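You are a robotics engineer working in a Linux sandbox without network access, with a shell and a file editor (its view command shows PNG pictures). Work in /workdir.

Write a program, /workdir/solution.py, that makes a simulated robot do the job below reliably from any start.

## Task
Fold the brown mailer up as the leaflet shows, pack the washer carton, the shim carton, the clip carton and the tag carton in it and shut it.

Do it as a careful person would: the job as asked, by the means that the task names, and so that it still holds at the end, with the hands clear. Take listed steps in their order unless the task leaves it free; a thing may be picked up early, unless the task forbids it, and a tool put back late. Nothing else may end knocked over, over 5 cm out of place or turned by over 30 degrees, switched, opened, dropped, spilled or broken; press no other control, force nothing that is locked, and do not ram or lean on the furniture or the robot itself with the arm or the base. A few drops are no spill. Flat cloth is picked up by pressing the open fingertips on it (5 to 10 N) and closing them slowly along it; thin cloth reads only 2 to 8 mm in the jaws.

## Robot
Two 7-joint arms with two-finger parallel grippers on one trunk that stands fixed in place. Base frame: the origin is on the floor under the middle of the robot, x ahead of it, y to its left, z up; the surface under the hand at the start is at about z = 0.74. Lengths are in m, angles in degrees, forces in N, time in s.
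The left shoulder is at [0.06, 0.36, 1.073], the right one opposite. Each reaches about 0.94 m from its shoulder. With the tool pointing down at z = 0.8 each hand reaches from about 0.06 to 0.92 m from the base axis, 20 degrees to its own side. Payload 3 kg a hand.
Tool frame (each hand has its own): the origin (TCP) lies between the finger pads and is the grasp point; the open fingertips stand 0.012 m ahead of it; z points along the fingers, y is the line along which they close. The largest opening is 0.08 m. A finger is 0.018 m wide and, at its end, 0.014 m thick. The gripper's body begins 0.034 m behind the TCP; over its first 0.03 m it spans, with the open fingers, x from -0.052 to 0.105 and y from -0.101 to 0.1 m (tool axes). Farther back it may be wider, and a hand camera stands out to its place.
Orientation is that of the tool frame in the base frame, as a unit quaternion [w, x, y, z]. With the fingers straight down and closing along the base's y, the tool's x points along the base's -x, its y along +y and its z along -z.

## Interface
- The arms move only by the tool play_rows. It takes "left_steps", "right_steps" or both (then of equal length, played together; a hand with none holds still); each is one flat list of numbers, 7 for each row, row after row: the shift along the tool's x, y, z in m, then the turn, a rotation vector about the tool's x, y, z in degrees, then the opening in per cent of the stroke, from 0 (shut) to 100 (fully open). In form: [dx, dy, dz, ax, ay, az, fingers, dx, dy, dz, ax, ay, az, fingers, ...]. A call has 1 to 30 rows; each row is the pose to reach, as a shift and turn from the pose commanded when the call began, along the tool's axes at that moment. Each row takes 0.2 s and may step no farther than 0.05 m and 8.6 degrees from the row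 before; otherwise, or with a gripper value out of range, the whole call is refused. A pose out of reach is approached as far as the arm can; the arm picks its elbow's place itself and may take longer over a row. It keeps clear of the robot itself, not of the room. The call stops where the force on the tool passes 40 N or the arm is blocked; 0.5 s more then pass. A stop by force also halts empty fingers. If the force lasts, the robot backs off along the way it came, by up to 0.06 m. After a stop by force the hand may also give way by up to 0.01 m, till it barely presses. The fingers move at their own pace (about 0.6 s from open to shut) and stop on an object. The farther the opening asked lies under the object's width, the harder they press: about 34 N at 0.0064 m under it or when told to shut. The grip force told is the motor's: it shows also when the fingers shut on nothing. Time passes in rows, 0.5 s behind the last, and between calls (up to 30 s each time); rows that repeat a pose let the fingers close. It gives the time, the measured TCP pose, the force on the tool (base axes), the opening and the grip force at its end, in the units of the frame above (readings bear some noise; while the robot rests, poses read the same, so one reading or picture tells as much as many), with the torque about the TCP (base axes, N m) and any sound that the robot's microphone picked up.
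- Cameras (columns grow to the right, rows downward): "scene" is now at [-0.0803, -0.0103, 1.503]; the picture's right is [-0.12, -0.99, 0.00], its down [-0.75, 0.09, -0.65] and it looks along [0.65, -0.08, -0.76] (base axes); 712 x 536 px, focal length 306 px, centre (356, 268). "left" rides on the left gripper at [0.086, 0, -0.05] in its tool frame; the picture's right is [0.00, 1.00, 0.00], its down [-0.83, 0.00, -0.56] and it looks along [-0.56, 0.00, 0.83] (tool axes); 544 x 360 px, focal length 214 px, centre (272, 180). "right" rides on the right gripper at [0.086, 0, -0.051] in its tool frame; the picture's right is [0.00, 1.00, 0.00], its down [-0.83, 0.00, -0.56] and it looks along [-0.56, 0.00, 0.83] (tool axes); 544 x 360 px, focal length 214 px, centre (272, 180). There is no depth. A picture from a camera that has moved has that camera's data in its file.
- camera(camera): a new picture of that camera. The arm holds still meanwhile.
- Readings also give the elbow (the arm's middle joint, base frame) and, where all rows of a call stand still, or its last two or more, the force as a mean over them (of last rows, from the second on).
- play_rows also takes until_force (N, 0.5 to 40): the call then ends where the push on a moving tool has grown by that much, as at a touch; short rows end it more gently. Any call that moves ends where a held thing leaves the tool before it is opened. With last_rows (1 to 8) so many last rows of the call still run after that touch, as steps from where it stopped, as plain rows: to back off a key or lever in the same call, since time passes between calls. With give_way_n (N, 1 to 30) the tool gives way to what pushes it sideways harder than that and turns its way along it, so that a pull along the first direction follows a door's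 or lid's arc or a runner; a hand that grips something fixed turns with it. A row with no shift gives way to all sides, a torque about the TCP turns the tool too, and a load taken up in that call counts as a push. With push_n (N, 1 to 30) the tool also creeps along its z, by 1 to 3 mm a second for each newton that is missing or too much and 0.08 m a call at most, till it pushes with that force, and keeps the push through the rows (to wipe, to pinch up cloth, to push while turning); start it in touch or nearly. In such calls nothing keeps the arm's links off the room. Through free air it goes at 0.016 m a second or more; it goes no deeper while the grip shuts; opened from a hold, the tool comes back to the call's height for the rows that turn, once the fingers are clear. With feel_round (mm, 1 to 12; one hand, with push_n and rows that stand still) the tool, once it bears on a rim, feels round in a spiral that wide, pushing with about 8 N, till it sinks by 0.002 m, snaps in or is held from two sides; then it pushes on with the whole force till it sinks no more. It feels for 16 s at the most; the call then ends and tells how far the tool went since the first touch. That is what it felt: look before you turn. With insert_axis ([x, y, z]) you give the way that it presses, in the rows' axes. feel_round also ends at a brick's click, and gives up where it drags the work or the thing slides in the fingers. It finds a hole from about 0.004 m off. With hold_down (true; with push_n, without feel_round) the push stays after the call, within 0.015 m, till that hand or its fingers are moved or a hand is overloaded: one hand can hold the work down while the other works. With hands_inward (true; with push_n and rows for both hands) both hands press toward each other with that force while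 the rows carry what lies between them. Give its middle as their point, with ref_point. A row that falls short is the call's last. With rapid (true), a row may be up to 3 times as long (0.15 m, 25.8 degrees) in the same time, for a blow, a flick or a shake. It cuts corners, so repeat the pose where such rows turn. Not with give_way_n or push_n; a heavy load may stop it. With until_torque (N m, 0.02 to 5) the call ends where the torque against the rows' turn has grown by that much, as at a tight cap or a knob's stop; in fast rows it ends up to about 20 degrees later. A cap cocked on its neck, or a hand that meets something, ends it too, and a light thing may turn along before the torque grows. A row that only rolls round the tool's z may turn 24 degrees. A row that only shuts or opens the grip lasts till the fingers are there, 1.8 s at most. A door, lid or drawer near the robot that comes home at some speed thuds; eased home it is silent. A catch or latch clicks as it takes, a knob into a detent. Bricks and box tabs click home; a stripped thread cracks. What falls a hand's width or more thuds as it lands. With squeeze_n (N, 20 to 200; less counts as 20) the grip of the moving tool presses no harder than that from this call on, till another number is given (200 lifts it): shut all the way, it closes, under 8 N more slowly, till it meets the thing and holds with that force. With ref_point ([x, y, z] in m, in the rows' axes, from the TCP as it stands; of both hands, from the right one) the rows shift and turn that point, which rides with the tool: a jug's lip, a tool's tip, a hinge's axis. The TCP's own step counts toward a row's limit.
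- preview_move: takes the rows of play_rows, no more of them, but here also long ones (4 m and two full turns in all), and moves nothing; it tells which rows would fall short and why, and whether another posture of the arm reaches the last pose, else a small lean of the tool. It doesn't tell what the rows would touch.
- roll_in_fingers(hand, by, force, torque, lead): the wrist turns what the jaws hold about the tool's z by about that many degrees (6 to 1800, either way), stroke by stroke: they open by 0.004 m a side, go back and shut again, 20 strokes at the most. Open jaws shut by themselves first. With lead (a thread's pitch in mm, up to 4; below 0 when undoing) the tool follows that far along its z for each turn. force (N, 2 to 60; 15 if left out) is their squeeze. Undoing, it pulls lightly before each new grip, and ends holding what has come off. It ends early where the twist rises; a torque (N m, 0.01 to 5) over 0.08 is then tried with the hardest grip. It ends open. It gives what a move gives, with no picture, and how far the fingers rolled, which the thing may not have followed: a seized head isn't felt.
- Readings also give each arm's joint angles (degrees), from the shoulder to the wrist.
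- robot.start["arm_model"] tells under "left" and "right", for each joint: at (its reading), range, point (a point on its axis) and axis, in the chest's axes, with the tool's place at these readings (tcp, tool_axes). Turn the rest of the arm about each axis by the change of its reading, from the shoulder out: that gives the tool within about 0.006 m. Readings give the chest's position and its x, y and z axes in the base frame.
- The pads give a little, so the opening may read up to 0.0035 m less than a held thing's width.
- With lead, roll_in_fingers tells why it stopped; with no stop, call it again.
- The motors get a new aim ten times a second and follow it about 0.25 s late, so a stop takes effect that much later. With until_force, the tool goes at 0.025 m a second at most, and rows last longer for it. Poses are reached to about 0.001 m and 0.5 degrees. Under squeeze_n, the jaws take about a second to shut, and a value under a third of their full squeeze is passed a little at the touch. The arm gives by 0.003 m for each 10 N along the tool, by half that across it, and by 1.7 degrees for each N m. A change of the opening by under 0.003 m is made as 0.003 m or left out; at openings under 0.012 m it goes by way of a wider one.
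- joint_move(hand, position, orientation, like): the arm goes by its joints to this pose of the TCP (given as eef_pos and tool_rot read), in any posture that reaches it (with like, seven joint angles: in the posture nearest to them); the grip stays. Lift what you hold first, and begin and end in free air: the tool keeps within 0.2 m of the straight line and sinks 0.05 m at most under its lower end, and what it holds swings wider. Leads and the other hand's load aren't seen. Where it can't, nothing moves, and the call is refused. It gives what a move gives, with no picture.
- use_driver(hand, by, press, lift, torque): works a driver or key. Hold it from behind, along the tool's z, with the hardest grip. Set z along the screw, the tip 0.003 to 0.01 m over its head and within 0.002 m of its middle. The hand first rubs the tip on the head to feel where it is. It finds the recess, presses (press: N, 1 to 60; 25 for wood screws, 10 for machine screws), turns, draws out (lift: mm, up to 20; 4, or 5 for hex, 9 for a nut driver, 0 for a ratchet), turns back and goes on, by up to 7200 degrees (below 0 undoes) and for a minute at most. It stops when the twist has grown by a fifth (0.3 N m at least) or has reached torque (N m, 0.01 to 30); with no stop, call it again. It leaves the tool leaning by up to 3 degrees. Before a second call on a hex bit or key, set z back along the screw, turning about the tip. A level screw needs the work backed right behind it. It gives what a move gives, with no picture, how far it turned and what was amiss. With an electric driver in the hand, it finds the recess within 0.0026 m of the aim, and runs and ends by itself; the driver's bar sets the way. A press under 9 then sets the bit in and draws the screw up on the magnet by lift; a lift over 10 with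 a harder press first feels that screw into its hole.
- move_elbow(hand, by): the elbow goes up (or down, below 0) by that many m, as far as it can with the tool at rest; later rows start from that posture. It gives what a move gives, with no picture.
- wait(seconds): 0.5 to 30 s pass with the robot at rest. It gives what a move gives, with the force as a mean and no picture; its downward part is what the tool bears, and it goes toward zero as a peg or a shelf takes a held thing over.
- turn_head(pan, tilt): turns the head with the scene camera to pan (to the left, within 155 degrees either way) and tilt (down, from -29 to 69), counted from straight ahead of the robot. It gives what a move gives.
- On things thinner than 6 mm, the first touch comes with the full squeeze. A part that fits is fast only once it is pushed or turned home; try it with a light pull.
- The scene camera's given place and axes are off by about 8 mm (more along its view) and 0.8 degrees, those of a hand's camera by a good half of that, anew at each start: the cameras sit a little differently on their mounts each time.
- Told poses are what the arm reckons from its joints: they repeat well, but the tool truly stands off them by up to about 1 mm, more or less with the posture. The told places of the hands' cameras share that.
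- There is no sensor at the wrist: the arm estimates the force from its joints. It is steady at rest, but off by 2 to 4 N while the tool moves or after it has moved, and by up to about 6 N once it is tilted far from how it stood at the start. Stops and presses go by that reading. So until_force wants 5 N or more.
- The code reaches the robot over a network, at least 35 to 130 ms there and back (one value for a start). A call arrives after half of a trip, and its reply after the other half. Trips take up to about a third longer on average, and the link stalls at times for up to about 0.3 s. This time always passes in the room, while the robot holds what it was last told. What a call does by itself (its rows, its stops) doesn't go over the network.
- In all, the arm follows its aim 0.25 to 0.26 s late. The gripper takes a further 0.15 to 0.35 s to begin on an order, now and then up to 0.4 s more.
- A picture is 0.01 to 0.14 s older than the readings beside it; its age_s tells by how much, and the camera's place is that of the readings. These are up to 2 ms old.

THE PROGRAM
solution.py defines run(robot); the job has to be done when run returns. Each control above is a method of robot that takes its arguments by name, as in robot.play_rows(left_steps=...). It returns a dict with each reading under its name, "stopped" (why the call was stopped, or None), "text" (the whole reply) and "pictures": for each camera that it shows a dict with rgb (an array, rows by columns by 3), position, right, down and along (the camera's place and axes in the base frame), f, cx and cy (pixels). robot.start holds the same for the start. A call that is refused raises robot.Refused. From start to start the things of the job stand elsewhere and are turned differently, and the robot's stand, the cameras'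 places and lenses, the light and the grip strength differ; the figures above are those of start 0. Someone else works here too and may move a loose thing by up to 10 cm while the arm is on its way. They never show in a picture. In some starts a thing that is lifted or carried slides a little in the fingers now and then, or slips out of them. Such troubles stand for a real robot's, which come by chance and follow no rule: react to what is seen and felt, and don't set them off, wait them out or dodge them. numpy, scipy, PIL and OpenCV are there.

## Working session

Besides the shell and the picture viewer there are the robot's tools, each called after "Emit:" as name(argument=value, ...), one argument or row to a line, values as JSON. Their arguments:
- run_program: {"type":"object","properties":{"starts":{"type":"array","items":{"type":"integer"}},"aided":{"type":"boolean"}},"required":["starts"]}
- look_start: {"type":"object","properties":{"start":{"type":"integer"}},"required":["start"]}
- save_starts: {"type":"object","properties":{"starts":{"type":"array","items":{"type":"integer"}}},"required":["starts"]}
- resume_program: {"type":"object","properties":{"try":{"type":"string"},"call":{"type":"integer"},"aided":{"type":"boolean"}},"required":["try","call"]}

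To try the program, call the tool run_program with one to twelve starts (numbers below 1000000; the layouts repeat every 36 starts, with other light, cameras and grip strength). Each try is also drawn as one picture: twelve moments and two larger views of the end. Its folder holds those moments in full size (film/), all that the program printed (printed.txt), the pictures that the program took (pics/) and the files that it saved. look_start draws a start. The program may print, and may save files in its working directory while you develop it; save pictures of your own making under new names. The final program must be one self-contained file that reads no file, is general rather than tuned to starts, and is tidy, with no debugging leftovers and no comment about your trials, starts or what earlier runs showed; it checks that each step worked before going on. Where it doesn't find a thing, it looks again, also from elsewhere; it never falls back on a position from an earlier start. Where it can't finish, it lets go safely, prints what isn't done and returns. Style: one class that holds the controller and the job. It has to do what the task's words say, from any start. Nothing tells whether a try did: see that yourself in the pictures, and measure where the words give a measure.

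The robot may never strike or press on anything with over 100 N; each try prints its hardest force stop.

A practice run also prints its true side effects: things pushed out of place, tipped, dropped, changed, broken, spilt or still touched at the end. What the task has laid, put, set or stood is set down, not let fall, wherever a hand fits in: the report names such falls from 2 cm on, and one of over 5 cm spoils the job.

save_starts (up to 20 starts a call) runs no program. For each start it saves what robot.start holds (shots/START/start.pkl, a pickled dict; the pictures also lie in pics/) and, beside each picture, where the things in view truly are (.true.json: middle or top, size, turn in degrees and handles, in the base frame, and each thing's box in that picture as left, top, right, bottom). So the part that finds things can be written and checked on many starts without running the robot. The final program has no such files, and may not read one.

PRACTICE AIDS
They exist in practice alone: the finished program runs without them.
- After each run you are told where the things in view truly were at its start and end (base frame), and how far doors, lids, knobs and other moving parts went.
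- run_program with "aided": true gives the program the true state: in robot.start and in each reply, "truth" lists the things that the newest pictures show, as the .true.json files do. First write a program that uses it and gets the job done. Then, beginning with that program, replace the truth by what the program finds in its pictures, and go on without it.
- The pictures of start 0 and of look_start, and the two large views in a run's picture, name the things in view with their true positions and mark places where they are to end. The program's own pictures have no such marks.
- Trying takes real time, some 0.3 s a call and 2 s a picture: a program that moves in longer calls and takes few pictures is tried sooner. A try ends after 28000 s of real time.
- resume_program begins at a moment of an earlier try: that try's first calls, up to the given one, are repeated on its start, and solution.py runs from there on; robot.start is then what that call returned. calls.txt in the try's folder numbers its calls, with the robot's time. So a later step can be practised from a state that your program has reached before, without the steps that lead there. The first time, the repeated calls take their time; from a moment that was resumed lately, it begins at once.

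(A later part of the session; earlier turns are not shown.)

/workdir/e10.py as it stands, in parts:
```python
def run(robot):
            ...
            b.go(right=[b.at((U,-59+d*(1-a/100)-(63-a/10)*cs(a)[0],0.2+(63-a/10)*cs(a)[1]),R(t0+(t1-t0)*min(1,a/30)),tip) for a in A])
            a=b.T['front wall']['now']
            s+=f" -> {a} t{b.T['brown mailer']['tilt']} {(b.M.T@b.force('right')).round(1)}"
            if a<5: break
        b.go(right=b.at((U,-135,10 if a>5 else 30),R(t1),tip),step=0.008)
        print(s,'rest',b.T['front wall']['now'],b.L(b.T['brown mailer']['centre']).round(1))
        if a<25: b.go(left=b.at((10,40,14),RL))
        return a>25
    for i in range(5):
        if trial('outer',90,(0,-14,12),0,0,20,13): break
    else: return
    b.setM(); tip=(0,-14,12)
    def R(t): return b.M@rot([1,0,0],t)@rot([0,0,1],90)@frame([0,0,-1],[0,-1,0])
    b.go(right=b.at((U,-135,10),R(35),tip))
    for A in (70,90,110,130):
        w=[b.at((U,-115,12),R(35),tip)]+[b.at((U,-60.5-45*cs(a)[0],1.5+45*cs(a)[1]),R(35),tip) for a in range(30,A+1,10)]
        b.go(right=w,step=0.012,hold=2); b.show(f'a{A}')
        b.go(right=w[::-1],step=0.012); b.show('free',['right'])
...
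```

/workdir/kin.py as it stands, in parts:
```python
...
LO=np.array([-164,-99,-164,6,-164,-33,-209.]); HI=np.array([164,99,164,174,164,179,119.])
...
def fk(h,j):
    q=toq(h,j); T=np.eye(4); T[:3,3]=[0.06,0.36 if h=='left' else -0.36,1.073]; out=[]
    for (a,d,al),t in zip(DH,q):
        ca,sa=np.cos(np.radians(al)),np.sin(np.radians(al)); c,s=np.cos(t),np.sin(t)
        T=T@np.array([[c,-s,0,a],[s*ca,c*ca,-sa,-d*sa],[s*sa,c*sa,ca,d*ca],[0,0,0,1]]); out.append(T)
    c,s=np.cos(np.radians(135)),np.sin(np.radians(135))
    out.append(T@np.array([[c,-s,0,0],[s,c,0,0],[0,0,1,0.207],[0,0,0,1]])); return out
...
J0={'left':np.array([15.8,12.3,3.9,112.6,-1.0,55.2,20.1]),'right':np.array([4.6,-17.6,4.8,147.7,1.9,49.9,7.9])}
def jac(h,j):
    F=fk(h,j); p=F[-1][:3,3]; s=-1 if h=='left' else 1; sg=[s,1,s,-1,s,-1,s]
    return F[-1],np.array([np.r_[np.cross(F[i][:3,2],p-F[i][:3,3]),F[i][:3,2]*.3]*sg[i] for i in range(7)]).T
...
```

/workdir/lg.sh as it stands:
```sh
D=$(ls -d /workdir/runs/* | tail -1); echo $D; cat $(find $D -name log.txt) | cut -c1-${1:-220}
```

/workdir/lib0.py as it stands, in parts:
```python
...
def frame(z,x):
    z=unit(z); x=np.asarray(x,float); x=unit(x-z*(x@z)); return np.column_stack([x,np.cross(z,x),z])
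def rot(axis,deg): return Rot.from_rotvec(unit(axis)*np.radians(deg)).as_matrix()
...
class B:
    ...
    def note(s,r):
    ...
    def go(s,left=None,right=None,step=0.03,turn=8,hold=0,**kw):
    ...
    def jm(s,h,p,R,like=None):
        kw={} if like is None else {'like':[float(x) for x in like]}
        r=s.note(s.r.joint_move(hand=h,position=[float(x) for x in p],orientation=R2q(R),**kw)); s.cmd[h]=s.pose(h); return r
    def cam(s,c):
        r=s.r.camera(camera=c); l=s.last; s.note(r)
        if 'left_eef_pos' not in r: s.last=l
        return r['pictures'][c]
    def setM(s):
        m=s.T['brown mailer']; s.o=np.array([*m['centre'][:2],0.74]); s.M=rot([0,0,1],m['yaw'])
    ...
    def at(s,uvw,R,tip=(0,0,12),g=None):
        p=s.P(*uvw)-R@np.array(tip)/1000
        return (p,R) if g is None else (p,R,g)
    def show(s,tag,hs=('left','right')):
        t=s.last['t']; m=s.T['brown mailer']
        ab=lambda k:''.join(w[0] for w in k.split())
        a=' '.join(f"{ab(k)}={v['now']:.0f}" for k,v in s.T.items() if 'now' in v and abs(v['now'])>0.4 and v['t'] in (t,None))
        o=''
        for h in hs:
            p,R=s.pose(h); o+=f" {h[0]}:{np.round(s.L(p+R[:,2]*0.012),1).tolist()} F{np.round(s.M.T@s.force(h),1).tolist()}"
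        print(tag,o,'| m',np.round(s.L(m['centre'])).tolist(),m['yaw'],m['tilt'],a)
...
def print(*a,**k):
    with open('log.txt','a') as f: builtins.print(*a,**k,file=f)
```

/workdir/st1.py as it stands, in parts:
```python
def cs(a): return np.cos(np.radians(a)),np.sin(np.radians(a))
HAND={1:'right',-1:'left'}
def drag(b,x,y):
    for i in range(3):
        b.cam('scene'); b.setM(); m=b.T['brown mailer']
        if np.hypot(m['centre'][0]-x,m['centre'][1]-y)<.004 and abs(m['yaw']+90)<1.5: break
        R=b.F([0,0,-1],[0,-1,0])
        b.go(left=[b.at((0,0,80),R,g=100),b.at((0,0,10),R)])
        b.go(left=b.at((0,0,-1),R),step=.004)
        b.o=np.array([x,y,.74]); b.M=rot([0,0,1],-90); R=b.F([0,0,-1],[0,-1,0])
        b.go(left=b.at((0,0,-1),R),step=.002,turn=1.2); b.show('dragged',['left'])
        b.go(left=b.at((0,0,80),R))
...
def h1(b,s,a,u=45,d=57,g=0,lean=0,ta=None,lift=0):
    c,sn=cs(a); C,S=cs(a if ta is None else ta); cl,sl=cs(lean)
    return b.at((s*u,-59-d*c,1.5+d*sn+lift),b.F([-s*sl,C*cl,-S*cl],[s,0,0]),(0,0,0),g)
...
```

```bash
cd /workdir
cat > t2.py <<'E'
from kin import *
exec(open('lib0.py').read().split('class B')[0])
def iks(h,p,R,n=40,seed=0):
    rng=np.random.default_rng(seed); out=[]
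    for i in range(n):
        j=rng.uniform(LO*.8,HI*.8); j[3]=rng.uniform(90,160)
        for it in range(60):
            T,J=jac(h,j); e=np.r_[p-T[:3,3],.3*Rot.from_matrix(R@T[:3,:3].T).as_rotvec()]
            if np.linalg.norm(e)<3e-4: break
            j=np.clip(j+np.degrees(J.T@np.linalg.solve(J@J.T+1e-3*np.eye(6),e*min(1,.1/np.linalg.norm(e)))),LO+4,HI-4)
        if np.linalg.norm(e)<1e-3: out.append(j)
    return sorted(out,key=lambda j:np.abs(j-J0[h])[:3].sum())
if __name__=='__main__':
  s=lambda d:np.sin(np.radians(d)); c=lambda d:np.cos(np.radians(d))
  for x in (.33,.43):
    for t in (45,):
        print(x,t)
        for j in iks('left',np.array([x,.045,.745]),frame([s(t),0,-c(t)],[0,1,0]),120)[:14]:
            F=fk('left',j); print('  ',np.round(j).astype(int),'elbow',np.round(F[3][:3,3],2),'wrist',np.round(F[5][:3,3],2))
E
python t2.py
```

```text
0.33 45
   [  51   26    7  146 -114   44   78] elbow [0.19 0.19 1.32] wrist [0.24 0.06 0.95]
   [  53   26    5  146 -114   43   78] elbow [0.18 0.19 1.32] wrist [0.24 0.06 0.95]
   [  40   27   17  146 -115   48   76] elbow [0.21 0.2  1.32] wrist [0.24 0.07 0.95]
   [  29   29   27  147 -117   52   73] elbow [0.23 0.22 1.31] wrist [0.24 0.07 0.95]
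   [  27   30   29  147 -117   53   73] elbow [0.24 0.23 1.31] wrist [0.24 0.07 0.95]
   [  25   30   31  147 -117   54   72] elbow [0.24 0.23 1.31] wrist [0.24 0.07 0.95]
   [  16   33   39  148 -119   59   70] elbow [0.26 0.25 1.3 ] wrist [0.24 0.07 0.95]
   [  63   26   -4  145 -113   39   80] elbow [0.16 0.17 1.32] wrist [0.24 0.06 0.95]
   [  67   26   -8  145 -113   38   81] elbow [0.15 0.17 1.32] wrist [0.24 0.06 0.95]
   [  74   27  -15  145 -113   35   82] elbow [0.14 0.16 1.32] wrist [0.25 0.06 0.95]
   [  75   27  -15  145 -113   35   82] elbow [0.14 0.16 1.32] wrist [0.25 0.06 0.95]
   [  77   28  -17  145 -113   34   83] elbow [0.13 0.15 1.32] wrist [0.25 0.06 0.95]
   [  78   28  -19  145 -112   33   83] elbow [0.13 0.15 1.32] wrist [0.25 0.06 0.95]
   [  -3   46   54  149 -124   72   63] elbow [0.32 0.31 1.26] wrist [0.24 0.09 0.95]
0.43 45
   [  26   32   18  137 -123   44   67] elbow [0.26 0.23 1.3 ] wrist [0.34 0.08 0.95]
   [  26   32   19  137 -123   44   67] elbow [0.26 0.23 1.3 ] wrist [0.34 0.08 0.95]
   [  43   30    2  136 -122   37   72] elbow [0.23 0.2  1.3 ] wrist [0.34 0.07 0.95]
   [  44   30    1  136 -121   37   73] elbow [0.22 0.2  1.3 ] wrist [0.34 0.07 0.95]
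   [  44   30    1  136 -121   37   73] elbow [0.22 0.2  1.3 ] wrist [0.34 0.07 0.95]
   [  51   31   -5  135 -121   34   75] elbow [0.21 0.19 1.3 ] wrist [0.34 0.07 0.95]
   [   7   37   36  138 -125   53   61] elbow [0.29 0.28 1.29] wrist [0.34 0.09 0.95]
   [  55   31   -9  135 -121   33   76] elbow [0.2  0.18 1.3 ] wrist [0.34 0.07 0.95]
   [  59   31  -12  135 -121   31   77] elbow [0.2  0.17 1.3 ] wrist [0.34 0.06 0.95]
   [   0   41   43  139 -127   57   58] elbow [0.31 0.31 1.27] wrist [0.34 0.09 0.94]
   [  64   32  -17  134 -121   29   79] elbow [0.19 0.16 1.3 ] wrist [0.34 0.06 0.95]
   [  -3   42   45  139 -128   59   57] elbow [0.32 0.32 1.27] wrist [0.34 0.09 0.94]
   [  66   33  -19  134 -121   28   80] elbow [0.18 0.16 1.3 ] wrist [0.34 0.06 0.95]
   [  72   34  -25  133 -121   25   82] elbow [0.17 0.14 1.29] wrist [0.35 0.06 0.95]
```

```bash
cd /workdir && python - <<'E'
s=open('st1.py').read()
s=s.replace("for i in range(3):\n        b.cam","for i in range(5):\n        b.cam").replace("b.at((0,0,-1),R)","b.at((0,0,-3),R)")
s+='''
def fork(b,s,a,ta,p,g=None,u=45,off=0):
    c,sn=cs(a); C,S=cs(ta); t=np.array([C,-S]); n=np.array([S,C]); cd,sd=cs(ta-a)
    E=np.array([-59-63*c-1.5*sn,1.5+63*sn-1.5*c])
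    if g is None: g=(3+p*sd)/cd
    q=E+n*(g/2-off)+t*(p-12)
    return b.at((s*u,q[0],q[1]),b.F([0,C,-S],[s,0,0]),(0,0,0),g/.8)
def front_fork(b):
    T=44; P=19
    p,R,g=fork(b,-1,0,T,-40,45,off=-20)
    b.jm('left',p,R,like=[45,28,5,142,-118,42,75]); print(b.last['left_joint angles'])
    b.go(left=[fork(b,-1,0,T,-10,45,off=6),fork(b,-1,0,T,P,45,off=6)],step=.015); b.show('under',['left'])
    b.go(left=fork(b,-1,0,T,P,26,off=1),hold=3); b.show('near',['left'])
    g=(3+P*cs(T)[1])/cs(T)[0]
    for a in (10,25,44):
        b.go(left=fork(b,-1,a,T+a,P,g),step=.006,hold=1); b.show(f'a{a}',['left']); print(b.last['left_joint angles'],b.last['left_gripper_width'])
    for a in (55,66,77):
        b.go(left=fork(b,-1,a,88,P),step=.006,hold=1); b.show(f'a{a}',['left'])
    b.go(left=h1(b,-1,88,d=56,g=0),step=.006,hold=4); b.show('pinched',['left'])
    b.go(left=[h1(b,-1,a,d=56) for a in (100,110,120,128)]); b.note(b.r.wait(seconds=6)); b.show('over',['left']); print(b.last['left_joint angles'])
    b.go(left=[h1(b,-1,a,d=56) for a in (120,110,100,90)])
    b.go(left=h1(b,-1,90,g=100),hold=2); b.show('rest',['left'])
    b.go(left=h1(b,-1,90,g=0),hold=4)
def slide(b,s,x,y,a=90):
    b.o=np.array([x,y,.74]); b.M=rot([0,0,1],-90)
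    b.go(**{HAND[s]:h1(b,s,a)},step=.015,turn=4,hold=1)
'''
open('st1.py','w').write(s)
E
cat > e16.py <<'E'
def run(robot):
    b=B(robot); b.cam('scene'); b.setM(); b.show('start')
    edge=b.T['knurled nut']['centre'][0]-.138
    drag(b,edge+.09,0.0); b.cam('scene'); b.setM(); b.show('placed')
    front_fork(b)
    b.cam('scene'); b.setM()
    slide(b,-1,edge+.028,0); b.show('slid',['left'])
    for l in (-3,-6,-9):
        b.go(left=h1(b,-1,90,lift=l),hold=1); b.cam('right'); b.show('seesaw',['left']); print([(k,v['centre']) for k,v in b.T.items() if k in ('lid','tuck flap','right lid wing')])
    b.go(left=h1(b,-1,90))
E
cat lib0.py st1.py e16.py > solution.py
```

```text
(no output)
```

Emit:
run_program(
  starts=[0],
  aided=true,
)

```text
start 0: the program ran to its end; ended at 77 s after 52 calls; force stops 0; side effects: none; picture: runs/025_start0/film.png
truly, at the start (base frame, m): brown mailer middle [0.487, -0.1, 0.741], turned -85.0 degrees; washer carton middle [0.525, 0.219, 0.749], turned -28.0 degrees; brown mailer inside top [0.491, -0.099, 0.743], turned -85.0 degrees; shim carton middle [0.692, 0.153, 0.749], turned -98.0 degrees; clip carton middle [0.646, -0.391, 0.749], turned -133.0 degrees; tag carton middle [0.691, -0.298, 0.749], turned -19.0 degrees; brown mailer right inner wall middle [0.505, -0.298, 0.741], turned to 0.0 degrees (shut 90.0, open 0.0); brown mailer right wall top middle [0.502, -0.264, 0.741], turned to 0.0 degrees (shut 90.0, open 0.0); brown mailer right outer wall middle [0.499, -0.229, 0.741], turned to -0.0 degrees (shut 90.0, open 0.0); brown mailer right front ear middle [0.409, -0.228, 0.741], turned to -0.0 degrees (shut 90.0, open 0.0); brown mailer left lid wing middle [0.657, 0.026,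 0.741], turned to 0.0 degrees (shut 90.0, open 0.0); brown mailer right back ear middle [0.587, -0.212, 0.741], turned to 0.0 degrees (shut 90.0, open 0.0); brown mailer left back ear middle [0.565, 0.029, 0.741], turned to 0.0 degrees (shut 90.0, open 0.0); knurled nut middle [0.488, -0.465, 0.749], turned -90.0 degrees; brown mailer left inner wall middle [0.469, 0.099, 0.741], turned to 0.0 degrees (shut 90.0, open 0.0); brown mailer left wall top middle [0.472, 0.065, 0.741], turned to 0.0 degrees (shut 90.0, open 0.0)
truly, at the end (base frame, m): brown mailer middle [0.481, -0.005, 0.742], turned -90.0 degrees; washer carton middle [0.549, 0.238, 0.749], turned -56.0 degrees; brown mailer inside top [0.485, -0.005, 0.743], turned -90.0 degrees; shim carton middle [0.707, 0.158, 0.749], turned -76.0 degrees; clip carton middle [0.646, -0.391, 0.749], turned -133.0 degrees; tag carton middle [0.691, -0.298, 0.749], turned -19.0 degrees; brown mailer front wall middle [0.392, -0.005, 0.75], turned to 16.4 degrees (shut 90.0, open 0.0); brown mailer left outer wall middle [0.481, 0.125, 0.742], turned to -0.0 degrees (shut 90.0, open 0.0); brown mailer right front ear middle [0.393, -0.126, 0.75], turned to -0.0 degrees (shut 90.0, open 0.0); brown mailer left wall top middle [0.481, 0.16, 0.742], turned to 0.1 degrees (shut 90.0, open 0.0); brown mailer left inner wall middle [0.481, 0.194, 0.742], turned to 0.1 degrees (shut 90.0, open 0.0); brown mailer right outer wall middle [0.481, -0.135, 0.742], turned to 0.0 degrees (shut 90.0, open 0.0); brown mailer back wall middle [0.572, -0.005, 0.742], turned to -0.1 degrees (shut 90.0, open 0.0); brown mailer left back ear middle [0.57, 0.116, 0.742], turned to 0.0 degrees (shut 90.0, open 0.0); brown mailer right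 wall top middle [0.481, -0.17, 0.742], turned to -0.0 degrees (shut 90.0, open 0.0); brown mailer right inner wall middle [0.481, -0.204, 0.742], turned to -0.0 degrees (shut 90.0, open 0.0)
truly, parts that move: brown mailer right inner wall turns from 90 (shut) to 0 (open) degrees: 0 at the start, 0 to 0 on the way, -0 at the end; brown mailer right wall top turns from 90 (shut) to 0 (open) degrees: 0 at the start, 0 to 0 on the way, -0 at the end; brown mailer right outer wall turns from 90 (shut) to 0 (open) degrees: -0 at the start, -0 to -0 on the way, 0 at the end; brown mailer right front ear turns from 90 (shut) to 0 (open) degrees: -0 at the start, -0 to -0 on the way, -0 at the end; brown mailer left lid wing turns from 90 (shut) to 0 (open) degrees: 0 at the start, 0 to 0 on the way, 0 at the end; brown mailer right back ear turns from 90 (shut) to 0 (open) degrees: 0 at the start, 0 to 0 on the way, 0 at the end; brown mailer left back ear turns from 90 (shut) to 0 (open) degrees: 0 at the start, 0 to 0 on the way, 0 at the end; brown mailer left inner wall turns from 90 (shut) to 0 (open) degrees: 0 at the start, 0 to 0.1 on the way, 0.1 at the end
```

```bash
cd /workdir && sh lg.sh 200
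```

```text
/workdir/runs/025_start0
start  l:[-247.6, 159.0, 253.6] F[0.0, 0.0, 0.0] r:[189.9, -31.9, 255.0] F[0.0, 0.0, 0.0] | m [0.0, 0.0, 1.0] -85.0 0 
dragged  l:[2.7, 2.0, 3.0] F[8.0, 2.1, 11.1] | m [30.0, 7.0, 1.0] -89.0 0 
dragged  l:[2.5, 1.2, 3.0] F[4.2, -1.0, 12.7] | m [13.0, 2.0, 1.0] -90.0 0 
dragged  l:[3.6, 0.9, 3.2] F[4.7, 1.6, 11.9] | m [9.0, 1.0, 1.0] -90.0 0 
dragged  l:[2.8, 0.4, 3.2] F[3.8, 2.7, 13.5] | m [6.0, 1.0, 1.0] -90.0 0 
dragged  l:[2.7, 1.1, 3.0] F[4.0, -0.0, 12.8] | m [4.0, 1.0, 1.0] -90.0 0 
placed  l:[-4.7, -1.0, 79.6] F[0.7, 2.8, -0.8] r:[288.0, 31.0, 255.0] F[0.4, 0.1, 0.8] | m [0.0, 0.0, 2.0] -90.0 0 
[45.0, 14.0, 15.9, 152.2, -105.1, 44.1, 69.0]
under  l:[-45.8, -96.8, -1.9] F[-1.2, 2.0, 2.6] | m [0.0, 0.0, 2.0] -90.0 0 
near  l:[-45.3, -100.1, -4.2] F[-2.4, 2.2, 1.3] | m [0.0, 0.0, 2.0] -90.0 0 
a10  l:[-44.8, -100.7, 2.7] F[-0.3, 2.2, 2.0] | m [0.0, 3.0, 3.0] -90.0 1 fw=4 bw=1
[39.4, 24.6, 13.0, 144.7, -111.9, 34.9, 68.9] 0.0228
a25  l:[-45.3, -99.3, 12.9] F[0.7, 1.0, 0.9] | m [-1.0, 5.0, 5.0] -90.0 3 fw=10 bw=3
[33.5, 22.9, 10.9, 143.7, -96.9, 18.6, 47.5] 0.024
a44  l:[-45.6, -93.3, 25.5] F[0.8, 0.8, -0.2] | m [-1.0, 10.0, 6.0] -90.0 4 fw=22 bw=4
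[14.1, 22.9, 25.9, 146.5, -46.8, 15.4, -6.4] 0.0248
a55  l:[-45.0, -87.7, 33.9] F[0.8, 1.3, 1.4] | m [-1.0, 16.0, 7.0] -90.0 5 fw=25 bw=5
a66  l:[-45.7, -79.7, 40.0] F[1.6, -0.8, 1.2] | m [-1.0, 22.0, 6.0] -90.0 4 fw=34 bw=4
   note: {'stopped in row 3 (left hand)': 'the held thing left the tool; the commanded pose is now the measured one'}
a77  l:[-45.1, -70.2, 43.5] F[-0.6, -0.3, 0.5] | m [1.0, 40.0, 2.0] -90.0 0 fw=16
pinched  l:[-45.6, -60.8, 45.6] F[1.6, -1.9, -1.6] | m [1.0, 40.0, 2.0] -90.0 0 fw=16
over  l:[-45.1, -32.3, 36.5] F[4.5, 0.9, 0.5] | m [1.0, 40.0, 2.0] -90.0 0 fw=16
[-9.1, 45.6, 44.5, 116.7, -10.8, 62.0, -47.5]
rest  l:[-45.1, -59.2, 46.6] F[0.8, 1.8, 2.3] | m [1.0, 40.0, 2.0] -90.0 0 fw=16
slid  l:[-45.1, -59.4, 46.7] F[0.5, 0.3, -0.2] | m [5.0, 103.0, 2.0] -90.0 0 fw=16
seesaw  l:[-45.0, -59.4, 44.0] F[1.3, 2.0, 2.2] | m [5.0, 103.0, 2.0] -90.0 0 fw=16
[]
seesaw  l:[-44.7, -59.6, 40.5] F[0.8, 0.2, 1.2] | m [5.0, 103.0, 2.0] -90.0 0 fw=16
[]
seesaw  l:[-45.1, -59.5, 38.0] F[1.8, 0.3, 2.8] | m [5.0, 103.0, 2.0] -90.0 0 fw=16
[]
```

```bash
cd /workdir
grep -n joint_move runs/025_start0/calls.txt; python - <<'E'
s=open('st1.py').read()
a=s.index('def front_fork'); z=s.index('def slide')
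s=s[:a]+'''def front_fork(b):
    T=24; P=21
    p,R,g=fork(b,-1,0,44,-40,45,off=-20)
    b.jm('left',p,R,like=[45,28,5,142,-118,42,75]); print(b.last['left_joint angles'])
    b.go(left=[fork(b,-1,0,T,-15,45,off=8),fork(b,-1,0,T,P,45,off=8)],step=.015); b.show('under',['left']); print(b.last['left_joint angles'])
    b.go(left=fork(b,-1,10,T,P,20,off=3),step=.01); b.show('near',['left'])
    b.go(left=[fork(b,-1,18,T,P,10,off=1),h1(b,-1,T,d=54,g=0)],step=.005,hold=4); b.show('pinched',['left'])
    for A in ((35,50,65),(80,95,110,120,128)):
        b.go(left=[h1(b,-1,a,d=54+3*max(0,a-90)/38) for a in A],turn=5); b.show('up',['left']); print(b.last['left_joint angles'])
    b.note(b.r.wait(seconds=6)); b.show('over',['left'])
    b.go(left=[h1(b,-1,a,d=55) for a in (120,110,100,90)])
    b.go(left=h1(b,-1,90,g=100),hold=2); b.show('rest',['left'])
    b.go(left=h1(b,-1,90,g=0),hold=4)
'''+s[z:]
open('st1.py','w').write(s)
s=open('e16.py').read()
s=s.replace("    drag(b,edge+.09,0.0); b.cam('scene'); b.setM(); b.show('placed')\n","").replace("b.T['knurled nut']['centre'][0]-.138",".35")
open('e18.py','w').write(s)
E
cat lib0.py st1.py e18.py > solution.py
```

```text
29:29 45.7 s joint_move
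```

Emit:
resume_program(
  try="025_start0",
  call=27,
  aided=true,
)

```text
start 0: the program ran to its end; ended at 73 s after 20 calls; force stops 0; side effects: none; picture: runs/026_start0/film.png
truly, at the start (base frame, m): brown mailer middle [0.487, -0.1, 0.741], turned -85.0 degrees; washer carton middle [0.525, 0.219, 0.749], turned -28.0 degrees; brown mailer inside top [0.491, -0.099, 0.743], turned -85.0 degrees; shim carton middle [0.692, 0.153, 0.749], turned -98.0 degrees; clip carton middle [0.646, -0.391, 0.749], turned -133.0 degrees; tag carton middle [0.691, -0.298, 0.749], turned -19.0 degrees; brown mailer right inner wall middle [0.505, -0.298, 0.741], turned to 0.0 degrees (shut 90.0, open 0.0); brown mailer right wall top middle [0.502, -0.264, 0.741], turned to 0.0 degrees (shut 90.0, open 0.0); brown mailer right outer wall middle [0.499, -0.229, 0.741], turned to -0.0 degrees (shut 90.0, open 0.0); brown mailer right front ear middle [0.409, -0.228, 0.741], turned to -0.0 degrees (shut 90.0, open 0.0); brown mailer left lid wing middle [0.657, 0.026, 0.741], turned to 0.0 degrees (shut 90.0, open 0.0); brown mailer right back ear middle [0.587, -0.212, 0.741], turned to 0.0 degrees (shut 90.0, open 0.0); brown mailer left back ear middle [0.565, 0.029, 0.741], turned to 0.0 degrees (shut 90.0, open 0.0); knurled nut middle [0.488, -0.465, 0.749], turned -90.0 degrees; brown mailer left inner wall middle [0.469, 0.099, 0.741], turned to 0.0 degrees (shut 90.0, open 0.0); brown mailer left wall top middle [0.472, 0.065, 0.741], turned to 0.0 degrees (shut 90.0, open 0.0)
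truly, at the end (base frame, m): brown mailer middle [0.441, -0.004, 0.742], turned -90.0 degrees; washer carton middle [0.527, 0.224, 0.749], turned -36.0 degrees; brown mailer inside top [0.445, -0.004, 0.743], turned -90.0 degrees; shim carton middle [0.692, 0.153, 0.749], turned -98.0 degrees; clip carton middle [0.646, -0.391, 0.749], turned -133.0 degrees; tag carton middle [0.691, -0.298, 0.749], turned -19.0 degrees; brown mailer front wall middle [0.35, -0.004, 0.742], turned to 0.0 degrees (shut 90.0, open 0.0); brown mailer left outer wall middle [0.441, 0.126, 0.742], turned to -0.0 degrees (shut 90.0, open 0.0); brown mailer left wall top middle [0.441, 0.161, 0.742], turned to 0.0 degrees (shut 90.0, open 0.0); brown mailer right front ear middle [0.351, -0.125, 0.742], turned to 0.0 degrees (shut 90.0, open 0.0); brown mailer left inner wall middle [0.442, 0.195, 0.742], turned to 0.0 degrees (shut 90.0, open 0.0); brown mailer right outer wall middle [0.44, -0.134, 0.742], turned to 0.0 degrees (shut 90.0, open 0.0); brown mailer back wall middle [0.531, -0.004, 0.742], turned to -0.0 degrees (shut 90.0, open 0.0); brown mailer left back ear middle [0.53, 0.117, 0.742], turned to 0.0 degrees (shut 90.0, open 0.0); brown mailer right wall top middle [0.44, -0.169, 0.742], turned to 0.0 degrees (shut 90.0, open 0.0); brown mailer right back ear middle [0.529, -0.126, 0.742], turned to 0.0 degrees (shut 90.0, open 0.0)
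truly, parts that move: brown mailer right inner wall turns from 90 (shut) to 0 (open) degrees: 0 at the start, 0 to 0 on the way, 0 at the end; brown mailer right wall top turns from 90 (shut) to 0 (open) degrees: 0 at the start, 0 to 0 on the way, 0 at the end; brown mailer right outer wall turns from 90 (shut) to 0 (open) degrees: -0 at the start, -0 to -0 on the way, 0 at the end; brown mailer right front ear turns from 90 (shut) to 0 (open) degrees: -0 at the start, -0 to -0 on the way, 0 at the end; brown mailer left lid wing turns from 90 (shut) to 0 (open) degrees: 0 at the start, 0 to 0 on the way, 0 at the end; brown mailer right back ear turns from 90 (shut) to 0 (open) degrees: 0 at the start, 0 to 0 on the way, 0 at the end; brown mailer left back ear turns from 90 (shut) to 0 (open) degrees: 0 at the start, 0 to 0 on the way, 0 at the end; brown mailer left inner wall turns from 90 (shut) to 0 (open) degrees: 0 at the start, 0 to 0 on the way, 0 at the end
```

```bash
cd /workdir && sh lg.sh 200
```

```text
/workdir/runs/026_start0
start  l:[-4.9, -0.9, 79.8] F[0.7, 2.8, -0.8] r:[288.0, 31.0, 255.0] F[0.4, 0.1, 0.8] | m [0.0, 0.0, 2.0] -90.0 0 
[43.6, 14.1, 17.1, 152.2, -105.7, 44.3, 69.3]
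   note: {'left hand OOR': "row 3 (row 3: the arm would meet the robot's body; short by 0.016 m and 7.0 degrees)"}
under  l:[-44.9, -127.1, 33.0] F[-1.3, 2.2, 1.9] | m [0.0, 0.0, 2.0] -90.0 0 
[50.3, 24.0, 18.6, 150.7, -108.3, 63.7, 80.3]
   note: {'left hand OOR': "row 1 (row 1: the arm would meet the robot's body; short by 0.009 m and 2.0 degrees)"}
near  l:[-44.9, -127.2, 33.0] F[-1.2, 2.3, 1.9] | m [0.0, 0.0, 2.0] -90.0 0 
   note: {'left hand OOR': "row 1 (row 1: the arm would meet the robot's body; short by 0.004 m and 1.0 degrees)"}
pinched  l:[-44.7, -126.2, 33.2] F[-0.7, 1.4, 2.7] | m [0.0, 0.0, 2.0] -90.0 0 
up  l:[-45.2, -76.3, 39.1] F[0.0, 1.1, 1.9] | m [0.0, 0.0, 2.0] -90.0 0 
[32.3, 18.9, 11.4, 144.3, -96.0, 20.4, 45.5]
up  l:[-45.5, -31.4, 36.9] F[1.1, 1.3, 1.3] | m [0.0, 0.0, 2.0] -90.0 0 
[-7.9, 44.9, 43.4, 116.6, -9.9, 62.0, -48.3]
over  l:[-45.3, -31.1, 37.0] F[1.1, 1.3, 1.2] | m [0.0, 0.0, 2.0] -90.0 0 
rest  l:[-45.2, -59.0, 46.0] F[1.9, 0.5, 0.2] | m [0.0, 0.0, 2.0] -90.0 0 
slid  l:[-44.9, -59.2, 46.5] F[1.7, 2.8, 2.2] | m [4.0, 63.0, 2.0] -90.0 0 
seesaw  l:[-45.5, -58.6, 42.9] F[1.8, 1.2, 1.6] | m [4.0, 63.0, 2.0] -90.0 0 
[]
seesaw  l:[-45.4, -59.0, 40.1] F[2.7, -1.2, 1.4] | m [4.0, 63.0, 2.0] -90.0 0 
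[]
seesaw  l:[-45.4, -58.3, 36.8] F[2.8, -0.1, 1.6] | m [4.0, 63.0, 2.0] -90.0 0 
[]
```

```bash
cd /workdir && python - <<'E'
s=open('st1.py').read()
s=s.replace("b.go(left=[fork(b,-1,0,T,-15,45,off=8),fork(b,-1,0,T,P,45,off=8)],step=.015)","b.go(left=[fork(b,-1,0,48,-8,45,off=6),fork(b,-1,0,48,P,45,off=4),fork(b,-1,3,T,P,45,off=3)],step=.015,turn=5)")
open('st1.py','w').write(s)
E
cat lib0.py st1.py e18.py > solution.py
```

```text
(no output)
```

Emit:
resume_program(
  try="025_start0",
  call=27,
  aided=true,
)

```text
start 0: the program ran to its end; ended at 75 s after 20 calls; force stops 0; side effects: mailer front is still touched; picture: runs/027_start0/film.png
truly, at the start (base frame, m): brown mailer middle [0.487, -0.1, 0.741], turned -85.0 degrees; washer carton middle [0.525, 0.219, 0.749], turned -28.0 degrees; brown mailer inside top [0.491, -0.099, 0.743], turned -85.0 degrees; shim carton middle [0.692, 0.153, 0.749], turned -98.0 degrees; clip carton middle [0.646, -0.391, 0.749], turned -133.0 degrees; tag carton middle [0.691, -0.298, 0.749], turned -19.0 degrees; brown mailer right inner wall middle [0.505, -0.298, 0.741], turned to 0.0 degrees (shut 90.0, open 0.0); brown mailer right wall top middle [0.502, -0.264, 0.741], turned to 0.0 degrees (shut 90.0, open 0.0); brown mailer right outer wall middle [0.499, -0.229, 0.741], turned to -0.0 degrees (shut 90.0, open 0.0); brown mailer right front ear middle [0.409, -0.228, 0.741], turned to -0.0 degrees (shut 90.0, open 0.0); brown mailer left lid wing middle [0.657, 0.026, 0.741], turned to 0.0 degrees (shut 90.0, open 0.0); brown mailer right back ear middle [0.587, -0.212, 0.741], turned to 0.0 degrees (shut 90.0, open 0.0); brown mailer left back ear middle [0.565, 0.029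, 0.741], turned to 0.0 degrees (shut 90.0, open 0.0); knurled nut middle [0.488, -0.465, 0.749], turned -90.0 degrees; brown mailer left inner wall middle [0.469, 0.099, 0.741], turned to 0.0 degrees (shut 90.0, open 0.0); brown mailer left wall top middle [0.472, 0.065, 0.741], turned to 0.0 degrees (shut 90.0, open 0.0)
truly, at the end (base frame, m): brown mailer middle [0.377, -0.001, 0.747], turned -90.0 degrees; brown mailer inside top [0.381, -0.001, 0.749], turned -90.0 degrees; shim carton middle [0.706, 0.159, 0.749], turned -79.0 degrees; clip carton middle [0.646, -0.391, 0.749], turned -133.0 degrees; tag carton middle [0.691, -0.298, 0.749], turned -19.0 degrees; brown mailer front wall middle [0.318, -0.001, 0.768], turned to 99.0 degrees (shut 90.0, open 0.0); brown mailer left outer wall middle [0.377, 0.129, 0.747], turned to 0.0 degrees (shut 90.0, open 0.0); brown mailer back wall middle [0.466, -0.001, 0.762], turned to -1.0 degrees (shut 90.0, open 0.0); brown mailer left back ear middle [0.465, 0.12, 0.761], turned to 0.5 degrees (shut 90.0, open 0.0); brown mailer right front ear middle [0.319, -0.122, 0.767], turned to 0.0 degrees (shut 90.0, open 0.0); brown mailer right outer wall middle [0.377, -0.131, 0.747], turned to 0.0 degrees (shut 90.0, open 0.0); brown mailer right wall top middle [0.377, -0.166, 0.747], turned to -0.0 degrees (shut 90.0, open 0.0); brown mailer right back ear middle [0.465, -0.122, 0.761], turned to 0.0 degrees (shut 90.0, open 0.0); brown mailer lid middle [0.554, -0.001, 0.775], turned to -0.4 degrees (shut 90.0, open 0.0); brown mailer left lid wing middle [0.555, 0.109, 0.775], turned to 0.8 degrees (shut 90.0, open 0.0); brown mailer right inner wall middle [0.377, -0.2, 0.747], turned to 0.0 degrees (shut 90.0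, open 0.0)
truly, parts that move: brown mailer right inner wall turns from 90 (shut) to 0 (open) degrees: 0 at the start, 0 to 0 on the way, 0 at the end; brown mailer right wall top turns from 90 (shut) to 0 (open) degrees: 0 at the start, 0 to 0 on the way, -0 at the end; brown mailer right outer wall turns from 90 (shut) to 0 (open) degrees: -0 at the start, -0.1 to 0.1 on the way, 0 at the end; brown mailer right front ear turns from 90 (shut) to 0 (open) degrees: -0 at the start, -0 to -0 on the way, 0 at the end; brown mailer left lid wing turns from 90 (shut) to 0 (open) degrees: 0 at the start, 0 to 0.8 on the way, 0.8 at the end; brown mailer right back ear turns from 90 (shut) to 0 (open) degrees: 0 at the start, 0 to 0 on the way, 0 at the end; brown mailer left back ear turns from 90 (shut) to 0 (open) degrees: 0 at the start, 0 to 0.5 on the way, 0.5 at the end; brown mailer left inner wall turns from 90 (shut) to 0 (open) degrees: 0 at the start, 0 to 0 on the way, 0 at the end
```

```bash
cd /workdir && sh lg.sh 200
```

```text
/workdir/runs/027_start0
start  l:[-4.9, -0.9, 79.8] F[0.7, 2.8, -0.8] r:[288.0, 31.0, 255.0] F[0.4, 0.1, 0.8] | m [0.0, 0.0, 2.0] -90.0 0 
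[45.0, 14.0, 15.7, 152.1, -105.0, 43.8, 68.8]
under  l:[-45.5, -95.1, 12.1] F[1.1, 2.3, 2.3] | m [0.0, 0.0, 2.0] -90.0 0 
[53.1, 32.1, 14.2, 146.5, -113.3, 72.1, 85.0]
near  l:[-44.8, -98.8, 8.5] F[-1.0, 3.5, 3.4] | m [1.0, -0.0, 5.0] -90.0 2 bw=1
pinched  l:[-45.0, -97.3, 18.8] F[-1.9, 3.5, 3.0] | m [1.0, -1.0, 3.0] -90.0 1 fw=21 bw=2
up  l:[-45.2, -76.3, 40.5] F[1.2, 0.8, 2.5] | m [0.0, 1.0, 3.0] -90.0 2 fw=62 bw=2
[33.5, 18.6, 10.2, 144.3, -96.7, 20.1, 46.1]
up  l:[-45.1, -31.8, 37.5] F[2.7, -0.5, 1.2] | m [0.0, 3.0, 4.0] -90.0 2 fw=125 bw=2
[-7.7, 44.3, 43.1, 117.0, -9.2, 61.4, -48.7]
over  l:[-45.2, -31.8, 37.5] F[3.0, -0.2, 1.0] | m [0.0, 3.0, 4.0] -90.0 2 fw=125 bw=2
rest  l:[-44.9, -59.1, 46.2] F[1.5, 1.1, 1.6] | m [-1.0, 38.0, 4.0] -89.0 2 fw=89 bw=2 lbe=0
slid  l:[-44.6, -58.0, 48.8] F[2.6, 2.2, 8.3] | m [1.0, 7.0, 7.0] -90.0 8 fw=92 bw=-1 lbe=0 llw=1
seesaw  l:[-44.7, -58.6, 45.7] F[0.6, 1.6, 8.2] | m [2.0, 2.0, 10.0] -90.0 15 fw=101 bw=-1 lbe=0 llw=1
[('lid', [0.554, -0.001, 0.792])]
seesaw  l:[-44.7, -58.8, 42.7] F[0.2, 0.8, 5.5] | m [1.0, -1.0, 12.0] -90.0 21 fw=108 bw=-1 lbe=0 llw=1
[('lid', [0.546, -0.002, 0.813])]
seesaw  l:[-44.6, -58.4, 39.4] F[1.8, 1.4, 6.4] | m [1.0, -4.0, 15.0] -90.0 26 fw=114 bw=-1 lbe=0 llw=1
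[('lid', [0.536, -0.001, 0.832]), ('right lid wing', [0.537, -0.112, 0.832])]
```

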